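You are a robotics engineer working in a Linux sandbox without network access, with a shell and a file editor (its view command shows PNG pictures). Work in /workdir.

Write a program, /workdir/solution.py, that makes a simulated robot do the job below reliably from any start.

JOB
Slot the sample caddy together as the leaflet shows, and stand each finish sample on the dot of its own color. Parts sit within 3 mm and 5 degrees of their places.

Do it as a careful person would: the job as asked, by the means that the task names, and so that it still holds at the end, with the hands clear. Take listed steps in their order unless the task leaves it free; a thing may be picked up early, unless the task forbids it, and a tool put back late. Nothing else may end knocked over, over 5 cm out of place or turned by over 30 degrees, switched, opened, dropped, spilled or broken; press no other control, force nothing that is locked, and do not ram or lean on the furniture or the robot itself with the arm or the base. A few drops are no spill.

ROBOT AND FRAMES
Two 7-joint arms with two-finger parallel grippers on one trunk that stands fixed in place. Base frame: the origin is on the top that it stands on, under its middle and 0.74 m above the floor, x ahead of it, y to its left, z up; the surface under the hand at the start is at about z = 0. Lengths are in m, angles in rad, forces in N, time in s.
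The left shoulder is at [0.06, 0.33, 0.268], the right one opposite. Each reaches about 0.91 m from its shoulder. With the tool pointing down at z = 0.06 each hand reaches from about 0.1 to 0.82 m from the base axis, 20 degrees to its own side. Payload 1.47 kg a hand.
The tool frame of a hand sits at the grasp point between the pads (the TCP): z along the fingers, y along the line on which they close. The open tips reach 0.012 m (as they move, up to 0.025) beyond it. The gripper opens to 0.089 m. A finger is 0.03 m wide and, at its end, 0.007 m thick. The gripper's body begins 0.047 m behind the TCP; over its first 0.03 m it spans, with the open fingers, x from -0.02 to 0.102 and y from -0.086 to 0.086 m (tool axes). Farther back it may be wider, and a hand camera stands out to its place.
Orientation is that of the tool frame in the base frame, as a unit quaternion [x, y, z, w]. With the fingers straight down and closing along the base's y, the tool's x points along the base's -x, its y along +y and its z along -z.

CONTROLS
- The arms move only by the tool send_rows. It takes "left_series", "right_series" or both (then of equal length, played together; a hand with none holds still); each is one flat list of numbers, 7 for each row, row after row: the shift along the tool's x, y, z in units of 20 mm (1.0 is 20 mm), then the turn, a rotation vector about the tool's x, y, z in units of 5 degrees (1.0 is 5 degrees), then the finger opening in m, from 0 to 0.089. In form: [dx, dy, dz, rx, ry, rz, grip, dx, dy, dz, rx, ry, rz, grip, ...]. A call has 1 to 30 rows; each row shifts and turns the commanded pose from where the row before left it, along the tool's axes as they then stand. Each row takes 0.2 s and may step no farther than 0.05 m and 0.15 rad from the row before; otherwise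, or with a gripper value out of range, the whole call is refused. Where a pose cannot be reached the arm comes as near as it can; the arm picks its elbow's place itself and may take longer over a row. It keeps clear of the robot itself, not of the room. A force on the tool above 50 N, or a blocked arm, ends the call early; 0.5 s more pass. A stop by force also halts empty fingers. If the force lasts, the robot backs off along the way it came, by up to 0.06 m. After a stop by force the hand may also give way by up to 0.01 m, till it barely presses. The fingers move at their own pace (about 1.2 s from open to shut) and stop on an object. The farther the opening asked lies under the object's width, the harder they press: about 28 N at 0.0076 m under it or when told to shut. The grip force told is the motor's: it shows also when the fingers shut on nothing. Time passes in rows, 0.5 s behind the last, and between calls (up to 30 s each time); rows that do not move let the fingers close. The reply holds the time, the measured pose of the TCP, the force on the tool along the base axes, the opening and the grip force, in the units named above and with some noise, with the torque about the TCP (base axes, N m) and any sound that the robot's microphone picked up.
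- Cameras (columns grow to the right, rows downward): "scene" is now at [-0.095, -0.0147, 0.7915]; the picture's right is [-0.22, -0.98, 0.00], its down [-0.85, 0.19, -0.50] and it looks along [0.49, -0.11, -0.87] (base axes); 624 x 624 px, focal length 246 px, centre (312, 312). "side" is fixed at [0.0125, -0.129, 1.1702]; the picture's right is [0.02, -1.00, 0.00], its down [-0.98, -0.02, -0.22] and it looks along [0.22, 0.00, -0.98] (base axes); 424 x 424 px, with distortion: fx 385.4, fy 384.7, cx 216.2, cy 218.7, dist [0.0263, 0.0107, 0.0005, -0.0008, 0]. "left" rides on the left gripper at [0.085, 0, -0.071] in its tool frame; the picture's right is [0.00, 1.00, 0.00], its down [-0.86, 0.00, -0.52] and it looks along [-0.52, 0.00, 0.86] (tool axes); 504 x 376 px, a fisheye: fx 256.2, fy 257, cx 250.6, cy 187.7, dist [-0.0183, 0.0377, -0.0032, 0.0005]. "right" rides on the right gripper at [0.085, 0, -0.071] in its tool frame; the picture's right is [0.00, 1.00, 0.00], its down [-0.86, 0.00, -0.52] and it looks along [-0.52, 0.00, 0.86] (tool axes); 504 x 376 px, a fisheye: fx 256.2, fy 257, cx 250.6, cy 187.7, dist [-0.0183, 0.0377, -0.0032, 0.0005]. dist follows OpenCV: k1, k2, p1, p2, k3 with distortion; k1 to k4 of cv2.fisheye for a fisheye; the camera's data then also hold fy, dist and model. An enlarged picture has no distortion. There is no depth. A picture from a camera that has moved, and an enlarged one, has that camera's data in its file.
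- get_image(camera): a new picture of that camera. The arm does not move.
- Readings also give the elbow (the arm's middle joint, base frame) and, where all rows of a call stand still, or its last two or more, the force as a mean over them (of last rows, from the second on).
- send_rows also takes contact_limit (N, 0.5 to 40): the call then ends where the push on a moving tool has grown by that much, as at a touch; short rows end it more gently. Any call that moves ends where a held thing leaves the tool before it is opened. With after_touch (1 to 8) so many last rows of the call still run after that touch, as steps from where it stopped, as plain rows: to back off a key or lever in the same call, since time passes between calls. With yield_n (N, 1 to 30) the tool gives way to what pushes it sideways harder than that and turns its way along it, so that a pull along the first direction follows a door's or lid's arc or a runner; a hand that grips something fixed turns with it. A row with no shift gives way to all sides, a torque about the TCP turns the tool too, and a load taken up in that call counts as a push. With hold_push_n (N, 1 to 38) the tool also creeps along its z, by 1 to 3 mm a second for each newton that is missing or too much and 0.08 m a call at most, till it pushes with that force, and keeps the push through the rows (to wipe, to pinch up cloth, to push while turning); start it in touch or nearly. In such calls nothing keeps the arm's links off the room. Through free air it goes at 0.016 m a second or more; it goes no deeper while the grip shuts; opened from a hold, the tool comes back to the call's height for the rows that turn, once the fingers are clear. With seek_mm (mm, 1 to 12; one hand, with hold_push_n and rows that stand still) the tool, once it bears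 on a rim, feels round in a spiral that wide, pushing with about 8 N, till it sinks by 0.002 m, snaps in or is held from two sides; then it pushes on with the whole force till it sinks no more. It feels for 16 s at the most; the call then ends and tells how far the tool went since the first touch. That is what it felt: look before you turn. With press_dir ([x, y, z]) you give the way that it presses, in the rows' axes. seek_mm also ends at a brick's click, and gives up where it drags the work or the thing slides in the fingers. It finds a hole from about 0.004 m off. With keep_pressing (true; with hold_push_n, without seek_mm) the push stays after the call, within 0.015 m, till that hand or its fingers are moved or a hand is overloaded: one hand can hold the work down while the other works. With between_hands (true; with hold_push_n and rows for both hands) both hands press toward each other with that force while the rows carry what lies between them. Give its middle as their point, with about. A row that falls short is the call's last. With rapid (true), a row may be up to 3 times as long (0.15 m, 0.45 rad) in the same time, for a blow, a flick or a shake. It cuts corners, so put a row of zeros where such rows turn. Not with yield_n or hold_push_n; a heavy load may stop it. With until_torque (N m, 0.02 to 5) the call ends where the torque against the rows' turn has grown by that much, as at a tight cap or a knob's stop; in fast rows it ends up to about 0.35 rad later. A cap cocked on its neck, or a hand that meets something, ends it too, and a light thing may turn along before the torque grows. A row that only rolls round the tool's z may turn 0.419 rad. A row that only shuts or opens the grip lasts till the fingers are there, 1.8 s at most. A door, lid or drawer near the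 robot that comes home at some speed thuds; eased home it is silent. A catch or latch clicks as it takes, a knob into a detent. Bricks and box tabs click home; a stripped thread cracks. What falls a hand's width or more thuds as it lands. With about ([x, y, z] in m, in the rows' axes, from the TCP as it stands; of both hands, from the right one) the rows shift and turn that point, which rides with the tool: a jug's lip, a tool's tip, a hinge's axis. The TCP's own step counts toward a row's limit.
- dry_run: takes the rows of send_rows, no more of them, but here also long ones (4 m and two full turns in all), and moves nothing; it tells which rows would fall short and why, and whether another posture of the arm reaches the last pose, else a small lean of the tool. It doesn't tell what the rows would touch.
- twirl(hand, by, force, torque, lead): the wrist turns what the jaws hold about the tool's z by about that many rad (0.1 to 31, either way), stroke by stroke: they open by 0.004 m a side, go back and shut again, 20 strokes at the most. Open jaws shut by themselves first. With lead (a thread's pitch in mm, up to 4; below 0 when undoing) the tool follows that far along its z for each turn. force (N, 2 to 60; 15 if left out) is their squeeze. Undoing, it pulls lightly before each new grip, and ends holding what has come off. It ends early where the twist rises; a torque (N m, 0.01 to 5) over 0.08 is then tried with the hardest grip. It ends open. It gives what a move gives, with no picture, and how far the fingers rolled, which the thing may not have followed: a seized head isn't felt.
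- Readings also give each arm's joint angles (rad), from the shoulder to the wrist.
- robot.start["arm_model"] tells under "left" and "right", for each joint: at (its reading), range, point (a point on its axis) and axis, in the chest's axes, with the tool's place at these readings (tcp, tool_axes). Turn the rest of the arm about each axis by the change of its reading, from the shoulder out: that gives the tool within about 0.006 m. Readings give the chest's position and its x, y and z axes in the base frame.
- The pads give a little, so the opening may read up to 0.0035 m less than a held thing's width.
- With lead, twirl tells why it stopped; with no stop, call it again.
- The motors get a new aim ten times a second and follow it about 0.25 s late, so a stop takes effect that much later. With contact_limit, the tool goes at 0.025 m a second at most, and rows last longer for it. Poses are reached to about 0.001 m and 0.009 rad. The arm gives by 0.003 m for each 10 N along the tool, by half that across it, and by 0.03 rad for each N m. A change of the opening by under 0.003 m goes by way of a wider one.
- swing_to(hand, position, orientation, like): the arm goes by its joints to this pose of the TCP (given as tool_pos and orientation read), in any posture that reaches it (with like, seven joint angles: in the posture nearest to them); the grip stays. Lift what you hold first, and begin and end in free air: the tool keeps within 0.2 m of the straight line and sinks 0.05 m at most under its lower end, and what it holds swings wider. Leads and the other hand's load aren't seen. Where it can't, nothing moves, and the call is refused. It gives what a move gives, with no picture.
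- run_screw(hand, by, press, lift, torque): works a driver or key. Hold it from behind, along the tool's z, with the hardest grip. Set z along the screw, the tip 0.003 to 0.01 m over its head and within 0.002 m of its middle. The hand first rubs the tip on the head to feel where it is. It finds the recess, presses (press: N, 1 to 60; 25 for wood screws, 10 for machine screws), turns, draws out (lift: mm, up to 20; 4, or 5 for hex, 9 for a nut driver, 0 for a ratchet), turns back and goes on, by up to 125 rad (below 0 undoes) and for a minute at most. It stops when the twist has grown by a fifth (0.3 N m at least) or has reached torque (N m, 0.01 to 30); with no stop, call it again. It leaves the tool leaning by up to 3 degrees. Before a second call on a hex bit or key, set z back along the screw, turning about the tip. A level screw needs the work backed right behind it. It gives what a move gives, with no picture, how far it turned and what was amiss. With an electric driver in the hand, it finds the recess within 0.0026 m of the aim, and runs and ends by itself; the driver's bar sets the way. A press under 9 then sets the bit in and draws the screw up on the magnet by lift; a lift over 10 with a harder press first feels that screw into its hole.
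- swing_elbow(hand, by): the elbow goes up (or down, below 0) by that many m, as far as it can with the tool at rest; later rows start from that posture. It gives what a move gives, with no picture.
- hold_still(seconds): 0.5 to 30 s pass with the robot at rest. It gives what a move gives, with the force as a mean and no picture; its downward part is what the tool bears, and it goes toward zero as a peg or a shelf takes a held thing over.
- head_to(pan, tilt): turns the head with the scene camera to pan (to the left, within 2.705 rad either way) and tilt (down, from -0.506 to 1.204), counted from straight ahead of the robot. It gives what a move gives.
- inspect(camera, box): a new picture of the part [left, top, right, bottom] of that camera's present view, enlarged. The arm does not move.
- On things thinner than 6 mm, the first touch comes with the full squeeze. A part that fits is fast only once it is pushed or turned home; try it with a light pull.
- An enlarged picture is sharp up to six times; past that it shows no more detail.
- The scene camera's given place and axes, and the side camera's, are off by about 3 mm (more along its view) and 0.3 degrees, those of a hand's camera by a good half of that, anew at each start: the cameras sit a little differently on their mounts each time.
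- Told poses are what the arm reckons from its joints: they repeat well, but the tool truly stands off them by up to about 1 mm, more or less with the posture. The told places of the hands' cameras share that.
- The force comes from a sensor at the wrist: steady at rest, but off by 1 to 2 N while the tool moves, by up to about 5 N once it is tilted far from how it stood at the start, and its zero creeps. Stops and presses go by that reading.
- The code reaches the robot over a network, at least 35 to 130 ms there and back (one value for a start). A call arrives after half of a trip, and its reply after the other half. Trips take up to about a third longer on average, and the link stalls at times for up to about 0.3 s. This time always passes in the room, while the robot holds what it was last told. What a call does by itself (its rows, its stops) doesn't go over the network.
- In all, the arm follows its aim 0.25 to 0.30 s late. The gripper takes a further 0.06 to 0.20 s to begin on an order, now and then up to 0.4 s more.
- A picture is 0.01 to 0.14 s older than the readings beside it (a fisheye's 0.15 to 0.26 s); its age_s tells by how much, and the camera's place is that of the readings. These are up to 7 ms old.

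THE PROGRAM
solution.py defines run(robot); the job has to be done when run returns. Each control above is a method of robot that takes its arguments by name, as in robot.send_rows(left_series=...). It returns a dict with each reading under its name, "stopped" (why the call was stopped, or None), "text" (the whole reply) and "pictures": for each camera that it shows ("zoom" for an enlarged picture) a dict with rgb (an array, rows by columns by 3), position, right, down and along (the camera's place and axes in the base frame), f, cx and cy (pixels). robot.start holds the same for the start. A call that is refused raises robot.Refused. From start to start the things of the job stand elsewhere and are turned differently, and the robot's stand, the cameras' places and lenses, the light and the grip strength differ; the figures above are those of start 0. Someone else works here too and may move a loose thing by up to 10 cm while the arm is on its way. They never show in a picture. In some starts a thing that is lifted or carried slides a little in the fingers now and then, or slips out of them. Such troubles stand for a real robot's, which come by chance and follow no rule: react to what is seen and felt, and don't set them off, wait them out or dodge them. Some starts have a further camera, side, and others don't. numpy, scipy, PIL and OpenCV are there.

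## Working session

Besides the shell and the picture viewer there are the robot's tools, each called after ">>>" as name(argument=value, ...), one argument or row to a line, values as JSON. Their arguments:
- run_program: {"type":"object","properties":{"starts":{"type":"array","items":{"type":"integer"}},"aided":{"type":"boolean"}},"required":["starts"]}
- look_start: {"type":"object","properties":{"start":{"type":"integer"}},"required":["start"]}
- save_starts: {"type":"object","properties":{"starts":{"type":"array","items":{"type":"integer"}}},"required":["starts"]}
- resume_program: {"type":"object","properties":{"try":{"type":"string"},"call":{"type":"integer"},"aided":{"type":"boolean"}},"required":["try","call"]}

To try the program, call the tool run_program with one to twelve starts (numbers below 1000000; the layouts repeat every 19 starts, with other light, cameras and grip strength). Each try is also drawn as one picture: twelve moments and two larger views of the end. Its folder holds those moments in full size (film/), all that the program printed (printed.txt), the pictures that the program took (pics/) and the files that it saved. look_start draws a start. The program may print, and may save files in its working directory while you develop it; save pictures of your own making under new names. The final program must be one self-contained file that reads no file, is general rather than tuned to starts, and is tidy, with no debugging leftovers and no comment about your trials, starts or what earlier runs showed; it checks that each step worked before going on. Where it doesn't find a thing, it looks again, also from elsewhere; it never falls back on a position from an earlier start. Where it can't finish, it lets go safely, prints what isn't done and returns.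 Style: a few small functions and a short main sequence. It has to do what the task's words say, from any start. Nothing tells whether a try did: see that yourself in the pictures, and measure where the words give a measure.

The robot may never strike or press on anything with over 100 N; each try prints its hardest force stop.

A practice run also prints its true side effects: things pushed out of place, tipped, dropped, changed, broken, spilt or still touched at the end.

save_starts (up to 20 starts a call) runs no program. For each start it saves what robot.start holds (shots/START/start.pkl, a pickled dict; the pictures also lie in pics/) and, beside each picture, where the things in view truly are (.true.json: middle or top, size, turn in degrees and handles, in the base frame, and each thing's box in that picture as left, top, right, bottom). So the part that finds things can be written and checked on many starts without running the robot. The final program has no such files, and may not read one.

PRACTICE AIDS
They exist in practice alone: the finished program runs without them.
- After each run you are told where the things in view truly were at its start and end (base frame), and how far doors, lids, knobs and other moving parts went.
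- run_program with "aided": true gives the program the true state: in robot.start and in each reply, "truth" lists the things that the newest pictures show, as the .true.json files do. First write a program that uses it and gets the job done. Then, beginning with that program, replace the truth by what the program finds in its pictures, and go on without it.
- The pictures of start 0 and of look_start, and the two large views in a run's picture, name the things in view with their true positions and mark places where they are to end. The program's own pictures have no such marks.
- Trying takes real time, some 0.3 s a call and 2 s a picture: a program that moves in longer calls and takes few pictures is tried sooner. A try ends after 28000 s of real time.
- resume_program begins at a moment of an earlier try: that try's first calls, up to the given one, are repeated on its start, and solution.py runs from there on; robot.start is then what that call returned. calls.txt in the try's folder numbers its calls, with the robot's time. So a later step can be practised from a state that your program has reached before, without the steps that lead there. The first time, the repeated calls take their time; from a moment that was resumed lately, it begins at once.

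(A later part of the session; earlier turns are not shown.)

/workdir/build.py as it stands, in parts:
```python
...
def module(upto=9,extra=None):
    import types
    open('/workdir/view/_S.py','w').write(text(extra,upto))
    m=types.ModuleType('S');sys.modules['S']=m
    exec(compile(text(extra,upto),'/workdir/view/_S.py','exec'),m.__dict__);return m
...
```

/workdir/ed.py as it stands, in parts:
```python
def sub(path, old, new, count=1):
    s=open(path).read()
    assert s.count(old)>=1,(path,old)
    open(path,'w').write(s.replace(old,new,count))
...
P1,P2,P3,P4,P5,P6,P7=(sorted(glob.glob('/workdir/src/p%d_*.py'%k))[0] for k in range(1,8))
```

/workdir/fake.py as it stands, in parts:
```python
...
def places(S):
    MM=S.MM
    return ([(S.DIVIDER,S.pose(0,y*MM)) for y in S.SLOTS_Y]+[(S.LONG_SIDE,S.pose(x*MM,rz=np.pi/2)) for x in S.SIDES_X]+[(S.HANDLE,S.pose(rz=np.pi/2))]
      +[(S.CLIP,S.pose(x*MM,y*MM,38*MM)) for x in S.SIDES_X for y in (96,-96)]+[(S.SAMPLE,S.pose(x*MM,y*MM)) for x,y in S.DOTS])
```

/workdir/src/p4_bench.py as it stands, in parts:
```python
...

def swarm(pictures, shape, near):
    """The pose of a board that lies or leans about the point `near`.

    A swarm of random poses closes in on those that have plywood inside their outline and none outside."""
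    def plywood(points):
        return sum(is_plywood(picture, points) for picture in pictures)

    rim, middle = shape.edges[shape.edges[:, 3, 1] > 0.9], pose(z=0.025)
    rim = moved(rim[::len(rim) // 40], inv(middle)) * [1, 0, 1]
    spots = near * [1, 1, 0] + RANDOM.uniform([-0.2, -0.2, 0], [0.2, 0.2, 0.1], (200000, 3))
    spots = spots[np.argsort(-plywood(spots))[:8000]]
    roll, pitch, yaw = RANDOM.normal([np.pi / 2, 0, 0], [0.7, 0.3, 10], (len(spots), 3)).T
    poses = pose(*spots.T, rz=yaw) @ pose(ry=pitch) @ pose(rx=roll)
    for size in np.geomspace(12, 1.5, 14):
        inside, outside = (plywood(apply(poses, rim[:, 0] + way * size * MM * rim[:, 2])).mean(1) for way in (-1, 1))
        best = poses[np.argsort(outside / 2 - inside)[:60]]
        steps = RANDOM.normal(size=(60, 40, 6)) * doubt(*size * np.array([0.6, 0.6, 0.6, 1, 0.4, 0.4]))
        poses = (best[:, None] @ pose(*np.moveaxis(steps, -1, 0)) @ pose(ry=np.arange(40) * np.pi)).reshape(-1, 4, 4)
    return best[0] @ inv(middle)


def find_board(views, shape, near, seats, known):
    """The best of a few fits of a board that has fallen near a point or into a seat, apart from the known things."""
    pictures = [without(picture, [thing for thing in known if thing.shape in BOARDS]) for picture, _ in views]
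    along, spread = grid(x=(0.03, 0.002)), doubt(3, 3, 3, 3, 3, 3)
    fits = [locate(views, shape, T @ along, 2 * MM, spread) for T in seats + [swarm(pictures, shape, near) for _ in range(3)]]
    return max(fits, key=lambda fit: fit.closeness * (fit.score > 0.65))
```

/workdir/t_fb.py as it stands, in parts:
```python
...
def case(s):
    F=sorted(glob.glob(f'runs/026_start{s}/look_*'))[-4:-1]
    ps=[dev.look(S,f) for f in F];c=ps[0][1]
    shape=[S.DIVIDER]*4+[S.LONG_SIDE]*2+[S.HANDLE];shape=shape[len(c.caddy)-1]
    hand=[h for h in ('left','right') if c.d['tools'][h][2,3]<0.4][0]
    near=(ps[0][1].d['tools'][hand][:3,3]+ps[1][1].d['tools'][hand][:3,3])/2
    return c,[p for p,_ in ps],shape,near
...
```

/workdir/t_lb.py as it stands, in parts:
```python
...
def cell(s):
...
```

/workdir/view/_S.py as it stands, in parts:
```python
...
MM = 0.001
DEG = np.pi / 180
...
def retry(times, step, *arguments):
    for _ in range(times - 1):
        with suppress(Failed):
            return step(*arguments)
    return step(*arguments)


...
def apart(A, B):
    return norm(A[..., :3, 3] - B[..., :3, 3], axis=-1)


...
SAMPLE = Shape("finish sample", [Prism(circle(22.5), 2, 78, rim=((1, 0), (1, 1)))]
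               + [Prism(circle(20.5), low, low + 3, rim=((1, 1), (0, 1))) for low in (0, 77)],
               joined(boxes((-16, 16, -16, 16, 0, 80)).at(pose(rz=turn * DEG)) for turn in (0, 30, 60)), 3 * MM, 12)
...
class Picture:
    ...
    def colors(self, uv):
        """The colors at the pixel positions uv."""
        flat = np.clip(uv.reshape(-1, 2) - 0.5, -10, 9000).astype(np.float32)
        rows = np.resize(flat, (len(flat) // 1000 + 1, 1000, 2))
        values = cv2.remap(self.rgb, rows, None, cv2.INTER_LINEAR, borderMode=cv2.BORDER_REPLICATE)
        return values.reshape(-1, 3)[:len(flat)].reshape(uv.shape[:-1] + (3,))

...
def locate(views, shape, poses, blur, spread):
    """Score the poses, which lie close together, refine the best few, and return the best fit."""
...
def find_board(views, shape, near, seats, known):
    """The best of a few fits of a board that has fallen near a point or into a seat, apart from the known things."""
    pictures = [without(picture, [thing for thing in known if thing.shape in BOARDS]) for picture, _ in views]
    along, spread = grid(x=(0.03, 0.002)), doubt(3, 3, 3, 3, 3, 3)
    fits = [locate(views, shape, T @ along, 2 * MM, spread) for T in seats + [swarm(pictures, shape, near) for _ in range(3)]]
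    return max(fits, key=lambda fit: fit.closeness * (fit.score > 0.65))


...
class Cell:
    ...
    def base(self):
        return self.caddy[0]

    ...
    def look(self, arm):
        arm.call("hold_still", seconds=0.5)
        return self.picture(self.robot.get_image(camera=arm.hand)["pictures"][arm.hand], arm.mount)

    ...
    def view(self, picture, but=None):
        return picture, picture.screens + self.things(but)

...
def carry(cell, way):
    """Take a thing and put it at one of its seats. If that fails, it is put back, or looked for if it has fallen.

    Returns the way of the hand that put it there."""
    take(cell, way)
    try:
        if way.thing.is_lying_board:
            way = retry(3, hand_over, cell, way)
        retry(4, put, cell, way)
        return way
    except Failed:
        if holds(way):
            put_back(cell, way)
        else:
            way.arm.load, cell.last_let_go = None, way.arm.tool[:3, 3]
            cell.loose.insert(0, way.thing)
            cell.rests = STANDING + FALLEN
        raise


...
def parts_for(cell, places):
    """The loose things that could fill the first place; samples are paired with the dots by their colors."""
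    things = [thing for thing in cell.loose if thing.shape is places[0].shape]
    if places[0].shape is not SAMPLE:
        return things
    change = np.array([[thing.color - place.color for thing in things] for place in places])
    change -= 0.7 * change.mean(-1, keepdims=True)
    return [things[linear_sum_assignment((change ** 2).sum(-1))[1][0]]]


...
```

```bash
cd /workdir; cat src/p2_vision.py; cat log.py bdrop.py build.py ed.py t_lb2.py; cat lg.sh ev.sh
```

```text
# ---------------------------------------------------------------- pictures

class Picture:
    """A picture with its camera's place and lens; `mount` corrects the told place."""

    def __init__(self, data, mount=np.eye(4)):
        self.data = data
        axes = np.array([data[name] for name in ("right", "down", "along")]).T
        self.T = pose(*data["position"], *Rotation.from_matrix(axes).as_rotvec()) @ mount
        self.size = np.array(data["rgb"].shape[1::-1])
        self.mat, self.screens = np.zeros(3), boxes()
        self.fisheye = data.get("model") == "fisheye"
        self.rgb = cv2.GaussianBlur(np.asarray(data["rgb"], np.float32) + 25, (0, 0), 0.6)

    @property
    def eye(self):
        return self.T[:3, 3]

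    def project(self, points):
        data = self.data
        v = (points - self.eye) @ self.T[:3, :3]
        if self.fisheye:
            radius = np.maximum(np.hypot(v[..., 0], v[..., 1]), 1e-9)
            angle = np.arctan2(radius, v[..., 2])
            scale = angle * np.polyval([*data["dist"][::-1], 1], angle ** 2) / radius
        else:
            scale = 1 / np.maximum(v[..., 2], 1e-6)
        return v[..., :2] * scale[..., None] * [data["f"], data.get("fy", data["f"])] + [data["cx"], data["cy"]]

    def shows(self, uv):
        inside = ((uv > 4) & (uv < self.size - 4)).all(-1)
        return inside & (norm(uv - self.size / 2, axis=-1) < 0.53 * self.size[0]) if self.fisheye else inside

    def sees(self, points, screens):
        """Which points lie in the picture and are not hidden by the boxes `screens`."""
        seen = self.shows(self.project(points))
        seen[seen] = ~screens.hide(self.eye, points[seen])
        return seen

    def colors(self, uv):
        """The colors at the pixel positions uv."""
        flat = np.clip(uv.reshape(-1, 2) - 0.5, -10, 9000).astype(np.float32)
        rows = np.resize(flat, (len(flat) // 1000 + 1, 1000, 2))
        values = cv2.remap(self.rgb, rows, None, cv2.INTER_LINEAR, borderMode=cv2.BORDER_REPLICATE)
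        return values.reshape(-1, 3)[:len(flat)].reshape(uv.shape[:-1] + (3,))

    def tones(self, uv):
        return np.log(self.colors(uv))


# ---------------------------------------------------------------- fitting a shape to the edges in pictures

NUDGE = 1e-5


def facing(picture, edges):
    """Which edges are turned to the camera, and which of them are marks or part of the outline."""
    view = unit(picture.eye - edges[..., 0, :])
    along, first, second = (np.einsum("...i,...i", edges[..., k, :], view) for k in (1, 2, 3))
    bend = np.einsum("...i,...i", edges[..., 2, :], edges[..., 3, :])
    front = (np.maximum(first, second) > 0) & (abs(along) < 0.985)
    outline = front & ((first * second < 0) | (bend > 0.9999))
    return outline | (front & (bend < 0.9)), outline


def front_edges(picture, shape, T):
    """The edges of a shape at T that it does not itself hide from the camera."""
    edges = moved(shape.edges, T)
    keep, _ = facing(picture, edges)
    for solid in shape.solids:
        keep[keep] = ~solid.hides(T, picture.eye, edges[keep, 0])
    return shape.edges[keep]


def in_view(picture, screens, edges, T):
    return edges[picture.sees(apply(T, edges[:, 0]), screens)]


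def edge_pixels(picture, edges, T):
    """Where the edges lie in the picture, their normals there, and the pixels per m."""
    points = apply(T, edges[:, 0])
    uv = picture.project(points)
    tangent = unit(picture.project(apply(T, edges[:, 0] + 0.1 * MM * edges[:, 1])) - uv)
    return uv, tangent[..., ::-1] * [1, -1], picture.data["f"] / norm(points - picture.eye, axis=-1)


def nearest_edges(picture, uv, normal, reach):
    """Along each normal, the offset (px) of the best color step within `reach` px, and its strength."""
    half = int(np.ceil(reach.max())) + 2
    steps = np.arange(-half, half + 1)
    across = uv[:, None] + normal[:, None] * steps[:, None]
    profile = np.mean([picture.colors(across + k * normal[:, None, ::-1] * [1, -1]) for k in (-1, 0, 1)], 0)
    strength = norm(np.gradient(profile, axis=1) / profile.mean(1, keepdims=True), axis=-1)
    peaks = (strength >= np.roll(strength, 1, 1)) & (strength > np.roll(strength, -1, 1))
    peaks &= abs(steps) <= reach[:, None]
    best = np.argmax(peaks * np.sqrt(strength) * (1 - 0.6 * (steps / reach[:, None]) ** 2), 1).clip(1, 2 * half - 1)
    rows = np.arange(len(uv))
    before, at, after = (strength[rows, best + k] for k in (-1, 0, 1))
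    return steps[best] + 0.5 * (before - after) / np.minimum(before - 2 * at + after, -1e-9), at * peaks[rows, best]


def doubt(x=0.0, y=0.0, z=0.0, rx=0.0, ry=0.0, rz=0.0):
    """Likely errors of a pose, given in mm and degrees."""
    return np.maximum([x * MM, y * MM, z * MM, rx * DEG, ry * DEG, rz * DEG], 1e-6)


def rest_doubt(thing, shift, turn, slack=0):
    """Likely errors of a resting thing: a shift along the bench, a turn about the vertical and, unless it can be
    propped on something, little else."""
    vertical = abs(thing.T[2, :3]) > 0.7
    slack = 3 if thing.tipped and thing.shape is not CLIP else slack
    return doubt(*np.where(vertical, 1.5 * slack, shift), *np.where(vertical, turn, slack))


@dataclass
class Fit:
    """A fitted pose. Of its outline, the part `shown` is in view, and of that, `share` was found."""
    T: np.ndarray
    share: float = 0.0
    shown: float = 0.0
    closeness: float = 0.0
    mount: np.ndarray = None

    @property
    def score(self):
        return self.share * min(1, self.shown / 0.5)


def misses(picture, edges, poses, reach):
    """How far (px) the picture's edges lie from those at the first pose, the slopes toward the others, and weights."""
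    uv, normal, scale = edge_pixels(picture, edges, poses[0])
    pixels = np.maximum(reach * scale, 2.0)
    miss, strength = nearest_edges(picture, uv, normal, pixels)
    slope = ((picture.project(apply(poses[1:], edges[:, 0])) - uv) * normal).sum(-1).T / NUDGE
    return miss, slope, np.clip(strength / 0.03 - 0.7, 0, 1) / (1 + (2.5 * miss / pixels) ** 2)


def refine(views, shape, T, spread, reach, mount_spread=None):
    """Fit the pose T to the edges in views (picture, screens), looking `reach` m to either side.

    The first view counts as it is and the others may be off a little; with `mount_spread`, all are off alike."""
    shared = mount_spread is not None
    spread = np.r_[spread, mount_spread if shared else doubt(), np.tile(doubt(0.5, 0.5, 0.5), len(views) - 1)]
    columns = [np.r_[:6, np.arange(6, 12) + (0 if shared else 6 * k)] for k in range(len(views))]
    change, nudges = np.zeros(len(spread)), np.vstack([np.zeros(12), NUDGE * np.eye(12)])
    for step, reach in enumerate(np.geomspace(reach, 0.3 * MM, 8)):
        poses = [picture.T @ inv(picture.T @ pose(*(change[own] + nudges).T[6:])) @ T @ pose(*(change[own] + nudges).T[:6])
                 for (picture, _), own in zip(views, columns)]
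        if step % 4 == 0:
            front = [front_edges(picture, shape, at[0]) for (picture, _), at in zip(views, poses)]
            visible = [in_view(*view, edges, at[0]) for view, edges, at in zip(views, front, poses)]
        if sum(map(len, visible)) < 20:
            return Fit(T)
        stiffness, pull, weights = np.diag(spread ** -2), -change / spread ** 2, []
        for (picture, _), edges, at, own in zip(views, visible, poses, columns):
            if len(edges):
                miss, slope, weight = misses(picture, edges, at, reach)
                stiffness[np.ix_(own, own)] += slope.T * weight @ slope
                pull[own] += slope.T * weight @ miss
                weights += list(weight)
        change += np.linalg.solve(stiffness, pull)
    outline, whole = (np.concatenate([facing(view[0], moved(edges, at[0]))[1] for view, edges, at in zip(views, some, poses)])
                      for some in (visible, front))
    share = np.sum(np.array(weights)[outline] > 0.35) / (1 + outline.sum())
    return Fit(T @ pose(*change[:6]), share, outline.sum() / (1 + whole.sum()), np.mean(weights), pose(*change[6:12]))


def edge_scores(picture, edges, poses, blur):
    """For each pose, how well the edges that face the camera lie on color steps, from 0 to 1."""
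    scores = []
    for stack in np.array_split(poses, 1 + len(poses) * len(edges) // 200000):
        uv, normal, scale = edge_pixels(picture, edges, stack)
        gap = normal * np.maximum(blur * scale, 1.2)[..., None]
        step = norm(picture.tones(uv + gap) - picture.tones(uv - gap), axis=-1)
        counted, _ = facing(picture, moved(edges, stack))
        scores.append((np.tanh(step / 0.25) * picture.shows(uv) * counted).sum(-1) / (1 + counted.sum(-1)))
    return np.concatenate(scores)


def locate(views, shape, poses, blur, spread):
    """Score the poses, which lie close together, refine the best few, and return the best fit."""
    middle, scores, fits = poses[len(poses) // 2], np.zeros(len(poses)), []
    for picture, screens in views:
        edges = in_view(picture, screens, front_edges(picture, shape, middle), middle)
        if len(edges):
            scores += len(edges) * edge_scores(picture, edges[::1 + len(edges) // 150], poses, blur)
    corners = apply(poses, core(shape, 1))
    for _ in range(4):
        best = np.argmax(scores)
        fits.append(refine(views, shape, poses[best], spread, max(2 * blur, 2 * MM)))
        scores[abs(corners - corners[best]).max((1, 2)) < max(2.5 * blur, 3 * MM)] = -1
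    return max(fits, key=lambda fit: fit.closeness)


def track(views, shape, T, poses, spread):
    """Fit a thing at T; unless that fits well, or about as well as any, find it among the poses."""
    fit = refine(views, shape, T, spread, 2 * MM)
    if fit.share > 0.88:
        return fit
    other = locate(views, shape, poses, 1.2 * MM, spread)
    return other if other.closeness > 1.1 * fit.closeness else fit


# ---- development logging
import time, pickle
np.set_printoptions(suppress=True, precision=2, linewidth=220)
K6 = np.array([1e3] * 3 + [180 / np.pi] * 3)
NCALL = [0]
LOG = []
TRUTH = {}
GUARD = 1900
def say(*a):
    LOG.append(f"{time.process_time():.0f} #{NCALL[0]} " + " ".join(str(x) for x in a))
    open("log.txt", "a").write(LOG[-1] + "\n")
class Spy:
    def __init__(s, robot): s.robot, s.start, s.Refused = robot, robot.start, robot.Refused
    def __getattr__(s, name):
        def f(**k):
            try: r = getattr(s.robot, name)(**k)
            except s.Refused as e:
                say("REFUSED (FAILED-like)", name, {a: np.round(b, 3).tolist() if isinstance(b, list) else b for a, b in k.items()}, e); raise
            NCALL[0] += 1
            if r.get("clock", 0) > GUARD:
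                print("GUARD"); summary(); raise SystemExit("guard")
            for t in r.get("truth") or []: TRUTH[t["name"], tuple(t["centre"])] = t
            if name in ("send_rows", "swing_to"):
                h = k.get("hand") or ("left" if "left_series" in k else "right")
                extra = [l for l in r["text"].split("\n") if not l.startswith(("left_", "right_", "left joints", "right joints", "clock", "chest", "head", "truth", "stopped"))]
                say("   ", name, h, r["clock"], np.array(r[h + "_tool_pos"]) * 1e3, "F", r[h + "_ft_force"], "gap", r[h + "_finger_gap"], r[h + "_finger_force"],
                    {a: b for a, b in k.items() if not a.endswith("series") and a not in ("hand", "position", "orientation", "like")} or "", (r["stopped"] or "").replace("the force on the tool changed by as much as was asked; the commanded pose now lies on the row's line, as far along as the tool got", "touch"), " | ".join(extra)[:300])
            elif name in ("get_image", "inspect"): say("    picture", k["camera"])
            return r
        return f
def wrap(owner, name, show):
    old = owner[name] if isinstance(owner, dict) else getattr(owner, name)
    def new(*a, **k):
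        try: out = old(*a, **k)
        except Failed as e:
            say(name, "FAILED", e); raise
        m = show(out, *a, **k)
        if m is not None: say(name, m)
        return out
    if isinstance(owner, dict): owner[name] = new
    else: setattr(owner, name, new)
def fitstr(f): return f"{vector(f.T) * K6} share {f.share:.2f} shown {f.shown:.2f}"
wrap(globals(), "search", lambda f, p, s, shape, *a: f"{shape.name} {fitstr(f[0])}" if f and f[0].share > 0.4 else None)
def dump(p, cell, *a):
    pickle.dump(dict(data=p.data, T=p.T, mat=p.mat, screens=(p.screens.T, p.screens.size), caddy=[(t.shape.name, t.T) for t in cell.caddy],
                     loose=[(t.shape.name, t.T, list(t.colors)) for t in cell.loose], racks={s.name: (b.T, b.size) for s, b in cell.racks.items()},
                     bench=getattr(cell, "bench", None), ground=cell.ground[[0, -1]][:, [0, -1]], walls=(cell.walls.T, cell.walls.size),
                     load={a.hand: a.load and (a.load.shape.name, a.load.T) for a in cell.arms}, tools={a.hand: a.tool for a in cell.arms}, q={a.hand: a.q for a in cell.arms}), open(f"look_{NCALL[0]:04d}.pkl", "wb"))
wrap(Cell, "picture", dump)
wrap(globals(), "is_gone", lambda g, p, s, t: f"{t.shape.name} {t.T[:3, 3] * 1e3}" if g else None)
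wrap(Cell, "calibrate", lambda o, c, a: f"{a.hand} base {vector(c.caddy[0].T) * K6} mount {vector(a.mount) * K6}")
wrap(globals(), "take", lambda o, c, w: None)
_take = take
def take(c, w):
    t = w.thing
    say(f"plan {t.shape.name} at {t.middle * 1e3} tipped {t.tipped} axis {t.T[:3, 2]} arm {w.arm.hand} grip {vector(w.grip.T @ inv(DOWN)) * K6} q {w.posture} cost {w.cost:.0f}", (t.color, np.isfinite(t.colors).all(1).sum()) if t.shape is SAMPLE else "")
    return _take(c, w)
_refine = refine
def refine(views, shape, T, *a):
    f = _refine(views, shape, T, *a)
    import sys
    who = sys._getframe(1).f_code.co_name
    if who not in ("search", "locate"): say("  refine", who, shape.name, fitstr(f), f"close {f.closeness:.2f} moved", vector(inv(T) @ f.T) * K6)
    return f
wrap(globals(), "locate", lambda f, v, shape, poses, *a: f"{shape.name} {fitstr(f)} close {f.closeness:.2f} moved {vector(inv(poses[len(poses) // 2]) @ f.T) * K6}")
wrap(globals(), "line_up", lambda T, c, w, seat: f"tool off home {vector(inv(T) @ w.arm.tool) * K6} lag {vector(inv(w.arm.aim) @ w.arm.tool) * K6}")
wrap(globals(), "lower", lambda ok, w, home: f"off {(w.arm.tool - home)[:3, 3] * 1e3}")
wrap(globals(), "is_seated", lambda ok, *a: f"{ok}" if ok else "no (FAILED-like)")
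wrap(globals(), "put", lambda o, c, w: f"done at {w.thing.middle * 1e3} tipped {w.thing.tipped}")
wrap(globals(), "hand_over", lambda *a: "done")
wrap(globals(), "push_aside", lambda *a: "done (FAILED-like)")
wrap(Cell, "find_lost_board", lambda t, *a: f"(FAILED-like) {t.middle * 1e3} x {t.T[:3, 0]} n {t.T[:3, 1]}")
wrap(globals(), "put_back", lambda *a: "done")
wrap(globals(), "clip_attitude", lambda T, p, s, t: f"{t.T[:3, 2]} -> {T[:3, 2]}")
wrap(globals(), "next_way", lambda w, c, things, seats: None if w.seats is seats else "RELAY FAILED-like")
_between = between_pads
def between_pads(T, nominal):
    import sys
    f, out = sys._getframe(1), _between(T, nominal)
    if f.f_code.co_name == "measure_held" and corners_apart(f.f_locals["shape"], out, nominal) > 3 * MM: say("SLID (FAILED-like)", f.f_locals["shape"].name, vector(inv(nominal) @ out) * K6)
    return out
wrap(Cell, "survey", lambda *a: None)
wrap(Cell, "calibrate_scene", lambda o, c, p: f"{vector(c.scene_mount) * K6}")
wrap(globals(), "prepare", lambda o, c, places: "\n" + "\n".join([f"{t.shape.name} {(vector(t.T) * K6)[[0, 1, 5]]} {t.color if t.shape is SAMPLE else ''}" for t in c.loose] + [f"dot {p.color}" for p in places[11:]]))
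NAMED = {k: v for k, v in list(globals().items()) if isinstance(v, Shape) or isinstance(v, type) and v.__module__ == Shape.__module__}
NAMED.update({f"rack{i}": r[0] for i, r in enumerate(RACKS)})
class Packer(pickle.Pickler):
    def persistent_id(s, o):
        if isinstance(o, Spy): return "robot"
        if isinstance(o, (Shape, type)): return next((k for k, v in NAMED.items() if v is o), None)
class Unpacker(pickle.Unpickler):
    def persistent_load(s, k): return NAMED[k]
_fill = fill
def fill(c, places):
    say("=====", 17 - len(places), places[0].shape.name)
    if 17 - len(places) >= STOP_AT: raise Failed("ENOUGH") if places.clear() is None else None
    Packer(open(f"state_{17 - len(places):02d}_{NCALL[0]}.pkl", "wb")).dump((c, places))
    return _fill(c, places)
RESUME = RESUME_CALL = RESUME_PATCH = None
_run = run
def run(robot):
    if RESUME:
        global Cell, leaflet_places, prepare
        NAMED["robot"] = Spy(robot)
        cell, places = Unpacker(open(RESUME, "rb")).load()
        NCALL[0] = RESUME_CALL
        cell.rests, cell.out = STANDING + FALLEN, set(cell.arms)
        if RESUME_PATCH: RESUME_PATCH(cell)
        for a in cell.arms: a.reading = robot.start; a.holds_out = None; a.aim = a.tool; a.opening = a.gap
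        Cell, leaflet_places, prepare = (lambda r: cell), (lambda: places), (lambda *a: None)
    _run(Spy(robot))
    summary()
def summary():
    print("calls", NCALL, "cpu", round(time.process_time()), *list(dict.fromkeys(l.split(" ", 1)[1][:100] for l in LOG if "FAILED" in l and "SLID" not in l))[:SHOW], sep="\n")
SHOW, STOP_AT = 12, 99

# ---- development: let one board slip on the way to its seat
B_RNG = np.random.default_rng()
B_STEP = int(B_RNG.choice([1, 2, 3, 4, 4, 5, 5, 6]))
B_MODE = B_RNG.choice(["swing", "swing", "swing", "descent", "descent"])
STOP_AT, GUARD, SHOW = B_STEP + 1, 1150, 9
def due(c, mode):
    if len(c.caddy) - 1 != B_STEP or getattr(c, "slipped", False) or mode != B_MODE: return False
    c.slipped = True
    return True
def slip_off(arm):
    arm.move(pose(z=0.26 - arm.aim[2, 3]) @ arm.aim)
    arm.move(opening=0)
    raise Failed("forced slip")
_put3 = put
def put(c, taken):
    arm, thing = taken.arm, taken.thing
    if not due(c, "swing"): return _put3(c, taken)
    way = way_to_seat(c, arm, thing, taken.seats, taken.grip)
    share = B_RNG.uniform(0.05, 0.9)
    q = arm.q + (way.posture - arm.q) * share
    arm.swing(q)
    ahead = arm.tool_at(q + (way.posture - q) * 0.05)[:3, 3] - arm.aim[:3, 3]
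    arm.move(shifted(arm.aim, unit(ahead * [1, 1, 0]) * 0.06), opening=0.012, step=0.015)
    say("DROPPED FAILED-like", thing.shape.name, "step", B_STEP, "in swing", round(share, 2))
    slip_off(arm)
_line_up3 = line_up
def line_up(c, w, seat):
    home = _line_up3(c, w, seat)
    if due(c, "descent"):
        height = B_RNG.uniform(0.07, 0.15)
        w.arm.move(pose(*B_RNG.normal(0, 0.002, 2), height) @ home)
        w.arm.move(opening=0.01)
        say("DROPPED FAILED-like", w.thing.shape.name, "step", B_STEP, "from", round(height * 1e3))
        slip_off(w.arm)
    return home
import glob,sys
def text(extra=None,upto=9):
    s=''.join(open(f).read() for f in sorted(glob.glob('/workdir/src/p[0-9]*.py')) if int(f.split('/p')[-1][0])<=upto)
    return s+''.join(open(e).read() for e in (extra.split(',') if extra else []))
def module(upto=9,extra=None):
    import types
    open('/workdir/view/_S.py','w').write(text(extra,upto))
    m=types.ModuleType('S');sys.modules['S']=m
    exec(compile(text(extra,upto),'/workdir/view/_S.py','exec'),m.__dict__);return m
if __name__=='__main__':
    source=text(sys.argv[1] if len(sys.argv)>1 else None).rstrip('\n')+'\n'
    open('/workdir/solution.py','w').write(source)
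def sub(path, old, new, count=1):
    s=open(path).read()
    assert s.count(old)>=1,(path,old)
    open(path,'w').write(s.replace(old,new,count))
def between(path, a, b, new):
    s=open(path).read()
    i=s.index(a); j=s.index(b,i) if b else len(s)
    open(path,'w').write(s[:i]+new+s[j:])
import glob
P1,P2,P3,P4,P5,P6,P7=(sorted(glob.glob('/workdir/src/p%d_*.py'%k))[0] for k in range(1,8))
"""Offline: find and plan for a lost board from the four pictures of a run: RUN CALL"""
import sys
args=sys.argv[1:];sys.argv=sys.argv[:1]
import t_lb
from t_lb import *
def cell2(run,call):
    d=glob.glob(f'runs/{run}*')[0];Fs=[f for f in sorted(glob.glob(d+'/look_*')) if int(f[-8:-4])<=call][-4:]
    ps=[dev.look(S,f) for f in Fs];c0=ps[-1][1]
    c,places=dev.state(S,[f for f in sorted(glob.glob(d+'/state_*')) if int(f.split('_')[-1][:-4])<call][-1])
    near=np.mean([p.eye for p,_ in ps],0)*[1,1,0]+[0,0,0.03];shape=places[0].shape
    c.out=set(c.arms);c.caddy=c0.caddy;c.loose=c0.loose;c.setbacks=1
    for a in c.arms:
        a.reading=dict(a.reading);a.reading[f'{a.hand}_joint angles']=list(c0.d['q'][a.hand]);a.load=a.holds_out=None
        def swing(q,a=a): 
            a.reading[f'{a.hand}_joint angles']=list(q);a.aim=a.tool_at(np.array(q))
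            a.reading[f'{a.hand}_tool_pos']=a.aim[:3,3];a.reading[f'{a.hand}_orientation']=S.Rotation.from_matrix(a.aim[:3,:3]).as_quat()
        def move(*t,a=a,opening=None,**k):
            if opening is not None: a.reading[f'{a.hand}_finger_gap']=opening
            if t:
                print('      move',a.hand,(t[-1][:3,3]-a.aim[:3,3])*1e3,k);a.aim=t[-1];a.reading[f'{a.hand}_tool_pos']=a.aim[:3,3]
        a.swing=swing;a.move=move
    f=S.find_board([c0.view(p) for p,_ in ps],shape,near,[c.base.T@p.T for p in places if p.shape is shape],c0.caddy+c0.loose)
    print(run,'fit',f'{f.score:.2f} {f.closeness:.2f}','x',f.T[:3,0],'n',f.T[:3,1],'z',f.T[:3,2]);F[run]=f.T
    return c,places,shape
if __name__=='__main__':
    src=open('t_lb.py').read().split("S.take=take\n")[1].replace("for s in map(int,sys.argv[1:]):","for s,call in zip(args[::2],args[1::2]):").replace("cell(s)","cell2(s,int(call))")
    exec(src)
#!/bin/bash
# lg.sh RUN FROM TO [WIDTH]
L=$(ls -d /workdir/runs/$1*/ | head -1)log.txt
awk -v a=$2 -v b=$3 '{n=substr($2,2)+0; if($2 ~ /^#/ && n>=a && n<=b) print}' $L | grep -v "picture " | sed -e "s/'press_dir': \[[^]]*\]//" -e 's/  */ /g' | cut -d' ' -f2- | cut -c1-${4:-190}
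#!/bin/bash
# ev.sh RUN [FROM] : the events of a run from the first trouble on
L=$(ls -d /workdir/runs/$1*/ | head -1)log.txt
grep -E "FAILED|DROPPED| plan |=====|put done|put_back|clip_attitude|is_gone|thud" $L | awk -v a=${2:-0} '{n=substr($2,2)+0; if(n>=a) print}' | sed -e 's/  */ /g' -e 's/ q \[[^]]*\]//' -e 's/(array.*//' | cut -d' ' -f2- | uniq | cut -c1-170
```

```bash
cd /workdir; cat t_lb.py; cat t_fb.py; python3 - <<'E'
from ed import *
sub(P7,'''    """The loose things that could fill the first place; samples are paired with the dots by their colors."""
    things = [thing for thing in cell.loose if thing.shape is places[0].shape]
    if places[0].shape is not SAMPLE:
        return things
''','''    """The loose things that could fill the first place, or the one that is nearly in it.

    Samples are paired with the dots by their colors."""
    things = [thing for thing in cell.loose if thing.shape is places[0].shape]
    if places[0].shape is not SAMPLE:
        return [thing for thing in things if apart(thing.T, cell.base.T @ places[0].T) < 0.025] or things
''')
sub(P6,'retry(3, hand_over','retry(5, hand_over')
E
```

```text
"""Offline: planning for boards that lie where they fell."""
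import glob,numpy as np,dev,build,time,sys,pickle,fake
S=build.module()
from dev import K6
import t_fb
t_fb.S=S
F=pickle.load(open('view/fallen.pkl','rb'))
def cell(s):
    if s==115:
        ps=[dev.look(S,f'runs/029_start115/look_{n:04d}.pkl') for n in (159,162,165,168)];c0=ps[-1][1];shape=S.DIVIDER;near=np.array([.355,-.155,0])
        F[s]=S.find_board([c0.view(p) for p,_ in ps],shape,near,[],c0.caddy+c0.loose).T
    else: c0,ps,shape,near=t_fb.case(s)
    c,places=dev.state(S,sorted(glob.glob(f'runs/02[67]_start{s}/state_*'))[-1])
    c.out=set(c.arms);c.holder=None;c.last_let_go=near;c.caddy=c0.caddy;c.loose=c0.loose;c.setbacks=1
    for a in c.arms:
        a.reading=dict(a.reading);a.reading[f'{a.hand}_joint angles']=list(c0.d['q'][a.hand]);a.load=a.holds_out=None
        def swing(q,a=a): 
            a.reading[f'{a.hand}_joint angles']=list(q);a.aim=a.tool_at(np.array(q))
            a.reading[f'{a.hand}_tool_pos']=a.aim[:3,3];a.reading[f'{a.hand}_orientation']=S.Rotation.from_matrix(a.aim[:3,:3]).as_quat()
        def move(*t,a=a,opening=None,**k):
            if opening is not None: a.reading[f'{a.hand}_finger_gap']=opening
            if t:
                print('      move',a.hand,(t[-1][:3,3]-a.aim[:3,3])*1e3,k);a.aim=t[-1];a.reading[f'{a.hand}_tool_pos']=a.aim[:3,3]
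        a.swing=swing;a.move=move
    return c,places,shape
def take(c,w):
    c.travel(w.arm,w.posture);w.arm.load=S.Thing(w.thing.shape,S.inv(w.grip.T));c.forget(w.thing);w.arm.reading[f'{w.arm.hand}_finger_gap']=w.grip.width
    print('   take',w.arm.hand,'grip',S.vector(w.grip.T)[:3]*1e3,'z',w.grip.T[:3,2],f'w {w.grip.width*1e3:.0f} cost {w.cost:.0f}','tool',(w.T@w.grip.T)[:3,3]*1e3,'q',w.posture)
S.take=take
for s in map(int,sys.argv[1:]):
    c,places,shape=cell(s);t=S.Thing(shape,F[s]);c.loose.insert(0,t);t0=time.time()
    seats=places[0].T@shape.turns
    print(s,shape.name,t.middle*1e3,'tipped',t.tipped,'caddy',len(c.caddy))
    for k in range(3):
        way=S.plan(c,t,seats)
        try:
            if np.isinf(way.cost):
                before={a:a.aim for a in c.arms}
                moves=[]
                for a in c.arms:
                    def move(*tt,a=a,m=a.move,**k):
                        if k.get('contact_limit')==6 and len(tt)==1: moves.append(tt[0]@S.inv(a.aim))
                        m(*tt,**k)
                    a.move=move
                S.push_aside(c,t);t.T=S.pose(*moves[0][:3,3]*(1-0.004/S.norm(moves[0][:3,3])))@t.T;continue
            take(c,way)
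            if t.is_lying_board:
                w=S.hand_over(c,way);print('   giver q',way.arm.q,'tool',way.arm.aim[:3,3]*1e3,way.arm.aim[:3,2]);way=w
            w2=S.best_way(c,way.arm,way.thing,c.base.T@seats,S.replace(way.grip,opening=way.grip.release));c.travel(way.arm,w2.posture);print('   put',w2.cost)
            break
        except S.Failed as e: print('   FAILED',e);break
    print(f'   {time.time()-t0:.0f}s')
import glob,numpy as np,cv2,dev,build,time,sys,pickle
S=build.module()
from dev import K6
def case(s):
    F=sorted(glob.glob(f'runs/026_start{s}/look_*'))[-4:-1]
    ps=[dev.look(S,f) for f in F];c=ps[0][1]
    shape=[S.DIVIDER]*4+[S.LONG_SIDE]*2+[S.HANDLE];shape=shape[len(c.caddy)-1]
    hand=[h for h in ('left','right') if c.d['tools'][h][2,3]<0.4][0]
    near=(ps[0][1].d['tools'][hand][:3,3]+ps[1][1].d['tools'][hand][:3,3])/2
    return c,[p for p,_ in ps],shape,near
if __name__=='__main__':
    ims=[];out={}
    for s in (104,105,106,101,102,95,97,92):
        c,ps,shape,near=case(s)
        views=[c.view(p) for p in ps]
        fits=[]
        for k in range(int(sys.argv[1])):
            t=time.time();f=S.find_board(views,shape,near,[],c.caddy+c.loose);fits.append(f)
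            print(s,shape.name,S.Thing(shape,f.T).middle*1e3,'x',f.T[:3,0],'n',f.T[:3,1],f'share {f.share:.2f} shown {f.shown:.2f} close {f.closeness:.2f} t {time.time()-t:.1f}')
        f=max(fits,key=lambda f:f.closeness);out[s]=f.T
        ims.append(dev.overlay(S,ps[1],[(shape,f.T,views[1][1])],1)[:300])
    dev.sheet(ims,'view/a.png',4);pickle.dump(out,open('view/fallen.pkl','wb'))
```

```bash
cd /workdir; export OMP_NUM_THREADS=1; (timeout 250 python3 t_lb2.py 031_start75 187 031_start72 160 > view/o1.txt 2>&1 &) ; timeout 250 python3 t_lb2.py 031_start81 178 2>&1 | cut -c1-200 | tail -20; sleep 20; cut -c1-200 view/o1.txt | tail -30
```

```text
031_start81 fit 0.92 0.86 x [-0.99  0.11 -0.  ] n [-0.05 -0.43  0.9 ] z [0.1  0.9  0.43]
031_start81 long side [ 331.7  -131.38   14.3 ] tipped 1 caddy 5
      move left [   9.29   79.87 -169.5 ] {'contact_limit': 6}
      move left [13.9  -1.64  0.  ] {'contact_limit': 6}
      move left [-2.98  0.35  0.  ] {}
      move left [ -9.04 -77.73 164.94] {}
      move left [   9.29   79.87 -169.5 ] {'contact_limit': 6}
      move left [13.9  -1.64  0.  ] {'contact_limit': 6}
      move left [-2.98  0.35  0.  ] {}
      move left [ -9.04 -77.73 164.94] {}
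      move left [   9.29   79.87 -169.5 ] {'contact_limit': 6}
      move left [13.9  -1.64  0.  ] {'contact_limit': 6}
      move left [-2.98  0.35  0.  ] {}
      move left [ -9.04 -77.73 164.94] {}
   10s
031_start75 fit 0.23 0.23 x [ 0.1   0.99 -0.03] n [-1.    0.1  -0.02] z [-0.02  0.03  1.  ]
031_start75 long side [409.09 114.94  39.59] tipped 0 caddy 5
   take right grip [-64.   0.  47.] z [ 0.  0. -1.] w 6 cost 10 tool [402.43  51.9   63.28] q [ 0.89  0.15 -0.04  1.87 -0.03  1.13  2.54]
   put 5.272272448740487
   1s
031_start72 fit 0.89 0.75 x [ 1.  -0.1  0. ] n [ 0.1   0.99 -0.02] z [0.   0.02 1.  ]
031_start72 short divider [380.79 123.35  49.63] tipped 0 caddy 3
   take left grip [-0.  0. 45.] z [ 0.  0. -1.] w 6 cost 6 tool [380.83 123.81  74.62] q [ 0.67 -0.3  -0.1   2.36 -0.02  1.07 -2.66]
   put 4.476683889754061
   1s
```

```bash
cd /workdir; export OMP_NUM_THREADS=1; ls runs/031_start81*/look_* | tail -30 | tr '\n' ' '; cat t_y.py; cat > t_sw.py <<'E'
"""swarm success rate on the known cases"""
import glob,numpy as np,dev,build,time,sys,pickle,t_fb
S=build.module();t_fb.S=S
def case2(run,call):
    d=glob.glob(f'runs/{run}*')[0];Fs=[f for f in sorted(glob.glob(d+'/look_*')) if int(f[-8:-4])<=call][-4:]
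    ps=[dev.look(S,f) for f in Fs];c0=ps[-1][1]
    near=np.mean([p.eye for p,_ in ps],0)*[1,1,0]+[0,0,0.03]
    shape=([S.DIVIDER]*4+[S.LONG_SIDE]*2+[S.HANDLE])[len(c0.caddy)-1]
    return c0,[p for p,_ in ps],shape,near
cases=sys.argv[2:]
for s in cases:
    c,ps,shape,near=case2(*[f(x) for f,x in zip((str,int),s.split(':'))]) if ':' in s else t_fb.case(int(s))
    views=[c.view(p) for p in ps];out=[];t=time.time()
    for k in range(int(sys.argv[1])):
        f=S.find_board(views,shape,near,[],c.caddy+c.loose);out.append(f'{f.score:.2f}/{f.closeness:.2f}')
    print(s,shape.name,*out,f'{(time.time()-t)/len(out):.1f}s',flush=True)
E
python3 t_sw.py 3 031_start75:187 031_start72:160 031_start81:178 > view/o1.txt & python3 t_sw.py 3 104 105 106 101 102 95; wait; cat view/o1.txt
```

```text
runs/031_start81/look_0219.pkl runs/031_start81/look_0222.pkl runs/031_start81/look_0234.pkl runs/031_start81/look_0237.pkl runs/031_start81/look_0240.pkl runs/031_start81/look_0243.pkl runs/031_start81/look_0256.pkl runs/031_start81/look_0259.pkl runs/031_start81/look_0262.pkl runs/031_start81/look_0265.pkl runs/031_start81/look_0277.pkl runs/031_start81/look_0280.pkl runs/031_start81/look_0283.pkl runs/031_start81/look_0286.pkl runs/031_start81/look_0299.pkl runs/031_start81/look_0302.pkl runs/031_start81/look_0305.pkl runs/031_start81/look_0308.pkl runs/031_start81/look_0317.pkl runs/031_start81/look_0320.pkl runs/031_start81/look_0323.pkl runs/031_start81/look_0326.pkl runs/031_start81/look_0339.pkl runs/031_start81/look_0342.pkl runs/031_start81/look_0345.pkl runs/031_start81/look_0348.pkl runs/031_start81/look_0357.pkl runs/031_start81/look_0360.pkl runs/031_start81/look_0363.pkl runs/031_start81/look_0366.pkl import build,dev,sys,glob,numpy as np
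S=build.module()
ims=[]
for n in sys.argv[2:]:
    p,c=dev.look(S,glob.glob(f'runs/{sys.argv[1]}*/look_{int(n):04d}.pkl')[0])
    ims.append(dev.overlay(S,p,[],1))
dev.sheet(ims,'view/a.png',3)
104 short divider 0.90/0.87 0.91/0.87 0.91/0.88 3.0s
105 short divider 0.90/0.82 0.90/0.82 0.90/0.82 3.7s
106 long side 0.81/0.79 0.81/0.79 0.81/0.79 3.3s
101 handle panel 0.81/0.78 0.81/0.78 0.81/0.78 3.4s
102 long side 0.93/0.83 0.93/0.83 0.93/0.83 2.9s
95 short divider 0.88/0.76 0.87/0.76 0.88/0.76 3.1s
031_start75:187 long side 0.18/0.38 0.08/0.43 0.32/0.47 3.6s
031_start72:160 short divider 0.08/0.46 0.08/0.46 0.11/0.47 4.1s
031_start81:178 long side 0.91/0.86 0.91/0.86 0.86/0.84 4.1s
```

```bash
cd /workdir; export OMP_NUM_THREADS=1; cp src/p4_bench.py view/p4_before.py; python3 - <<'E'
from ed import *
sub(P4,'''def swarm(pictures, shape, near):
    """The pose of a board that lies or leans about the point `near`.
''','''def swarm(pictures, shape, near, tilt):
    """The pose of a board that has fallen over by about `tilt` near a point.
''')
sub(P4,'RANDOM.normal([np.pi / 2, 0, 0], [0.7, 0.3, 10], (len(spots), 3)).T','RANDOM.normal([tilt, 0, 0], [0.1 + 0.4 * tilt, 0.3, 10], (len(spots), 3)).T')
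sub(P4,'''    fits = [locate(views, shape, T @ along, 2 * MM, spread) for T in seats + [swarm(pictures, shape, near) for _ in range(3)]]
''','''    poses = seats + [swarm(pictures, shape, near, tilt * DEG) for tilt in (0, 0, 90, 90)]
    fits = [locate(views, shape, T @ along, 2 * MM, spread) for T in poses]
''')
E
python3 t_sw.py 3 031_start75:187 031_start72:160 031_start81:178 > view/o1.txt & python3 t_sw.py 2 104 105 106 101 102 95; wait; cat view/o1.txt; python3 t_y.py 031_start75 178 181 184 187
```

```text
104 short divider 0.90/0.87 0.90/0.87 3.7s
105 short divider 0.90/0.82 0.90/0.82 4.1s
106 long side 0.81/0.79 0.81/0.79 4.1s
101 handle panel 0.81/0.78 0.81/0.78 4.0s
102 long side 0.93/0.83 0.93/0.83 4.0s
95 short divider 0.87/0.76 0.88/0.76 4.3s
031_start75:187 long side 0.22/0.45 0.17/0.43 0.16/0.37 4.7s
031_start72:160 short divider 0.90/0.75 0.89/0.75 0.89/0.75 4.6s
031_start81:178 long side 0.91/0.86 0.91/0.86 0.90/0.85 5.3sTraceback (most recent call last):
  File "/workdir/t_y.py", line 5, in <module>
    p,c=dev.look(S,glob.glob(f'runs/{sys.argv[1]}*/look_{int(n):04d}.pkl')[0])
                   ~~~~~~~~~~~~~~~~~~~~~~~~~~~~~~~~~~~~~~~~~~~~~~~~~~~~~~~^^^
IndexError: list index out of range
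```

View /workdir/view/a.png

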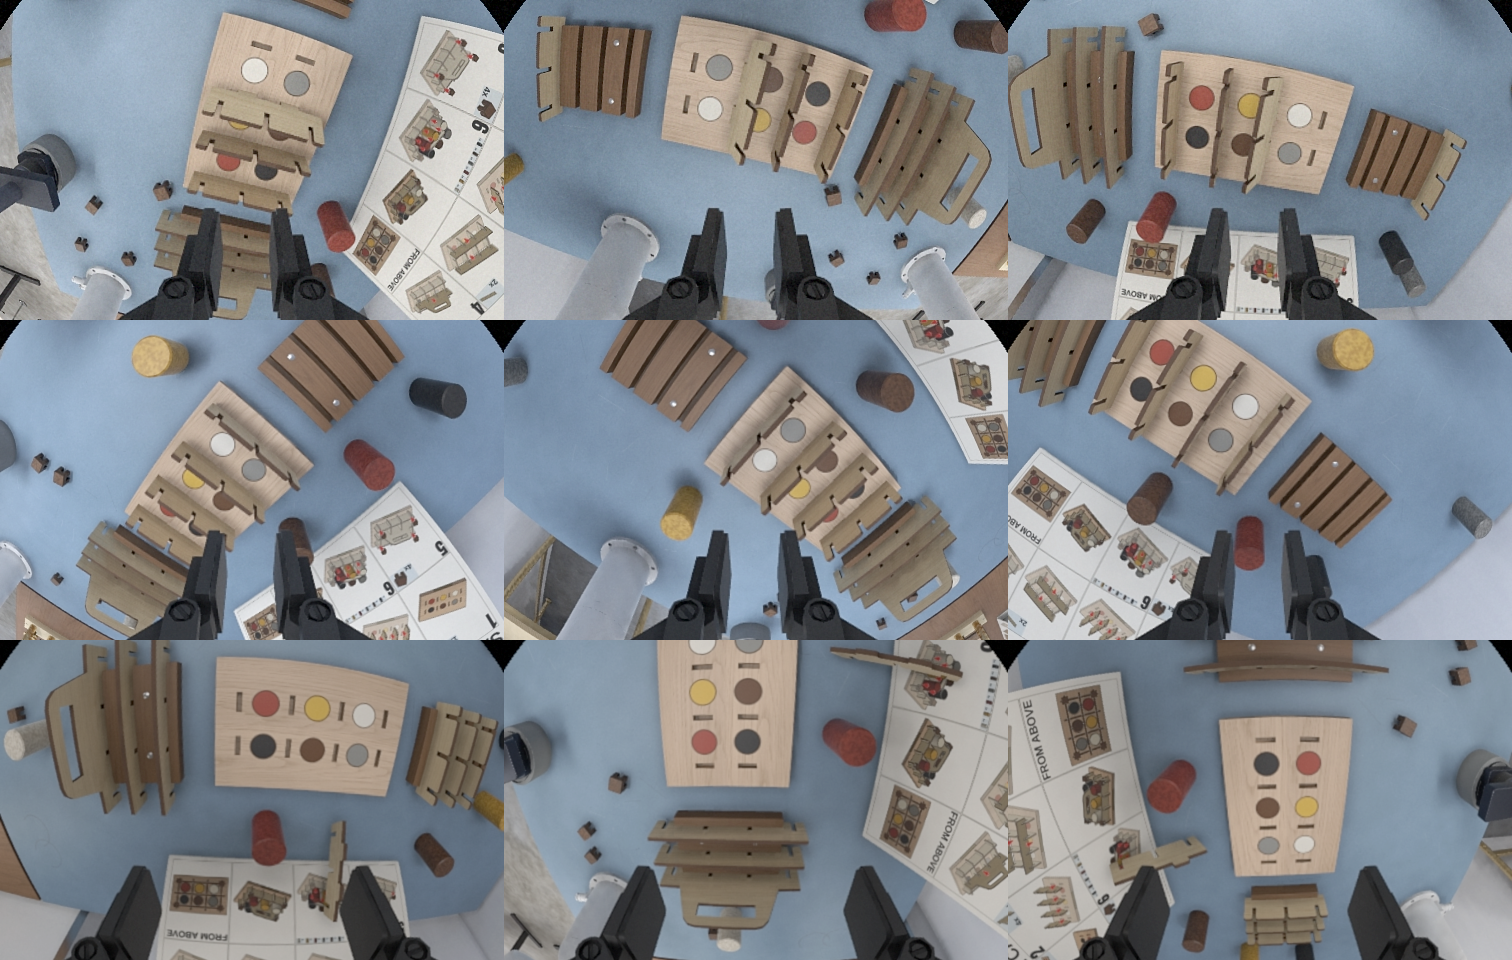

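```bash
cd /workdir; export OMP_NUM_THREADS=1; ls runs/031_start75*/look_* | sed 's/.*look_//' | tr '\n' ' ' | cut -c1-900; L=$(ls runs/031_start75*/look_* | sed 's/.*look_0*//; s/.pkl//' | awk '$1<=187' | tail -3); M=$(ls runs/031_start81*/look_* | sed 's/.*look_0*//; s/.pkl//' | awk '$1<=178' | tail -3); python3 t_y.py 031_start75 $L; cp view/a.png view/b.png; python3 t_y.py 031_start81 $M; python3 -c "
import cv2,numpy as np
cv2.imwrite('view/a.png',np.vstack([cv2.imread('view/b.png'),cv2.imread('view/a.png')]))"
```

```text
0001.pkl 0005.pkl 0006.pkl 0009.pkl 0012.pkl 0015.pkl 0018.pkl 0022.pkl 0025.pkl 0028.pkl 0031.pkl 0034.pkl 0039.pkl 0042.pkl 0049.pkl 0055.pkl 0059.pkl 0065.pkl 0066.pkl 0069.pkl 0070.pkl 0075.pkl 0076.pkl 0080.pkl 0084.pkl 0090.pkl 0091.pkl 0094.pkl 0095.pkl 0100.pkl 0101.pkl 0105.pkl 0109.pkl 0115.pkl 0116.pkl 0119.pkl 0120.pkl 0125.pkl 0126.pkl 0130.pkl 0134.pkl 0140.pkl 0141.pkl 0144.pkl 0145.pkl 0153.pkl 0154.pkl 0158.pkl 0162.pkl 0174.pkl 0177.pkl 0180.pkl 0183.pkl 0187.pkl 0191.pkl 0195.pkl 0198.pkl 0201.pkl 0204.pkl 0207.pkl 0210.pkl 0213.pkl 0216.pkl 0219.pkl 0222.pkl 0225.pkl 0228.pkl 0231.pkl 0234.pkl 0237.pkl 0240.pkl 0243.pkl 0246.pkl 0249.pkl 0252.pkl 0255.pkl 0258.pkl 0261.pkl 0264.pkl 0267.pkl 0270.pkl 0273.pkl 0276.pkl 0279.pkl 0282.pkl 0285.pkl 0288.pkl 0291.pkl 0294.pkl 0297.pkl 
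```

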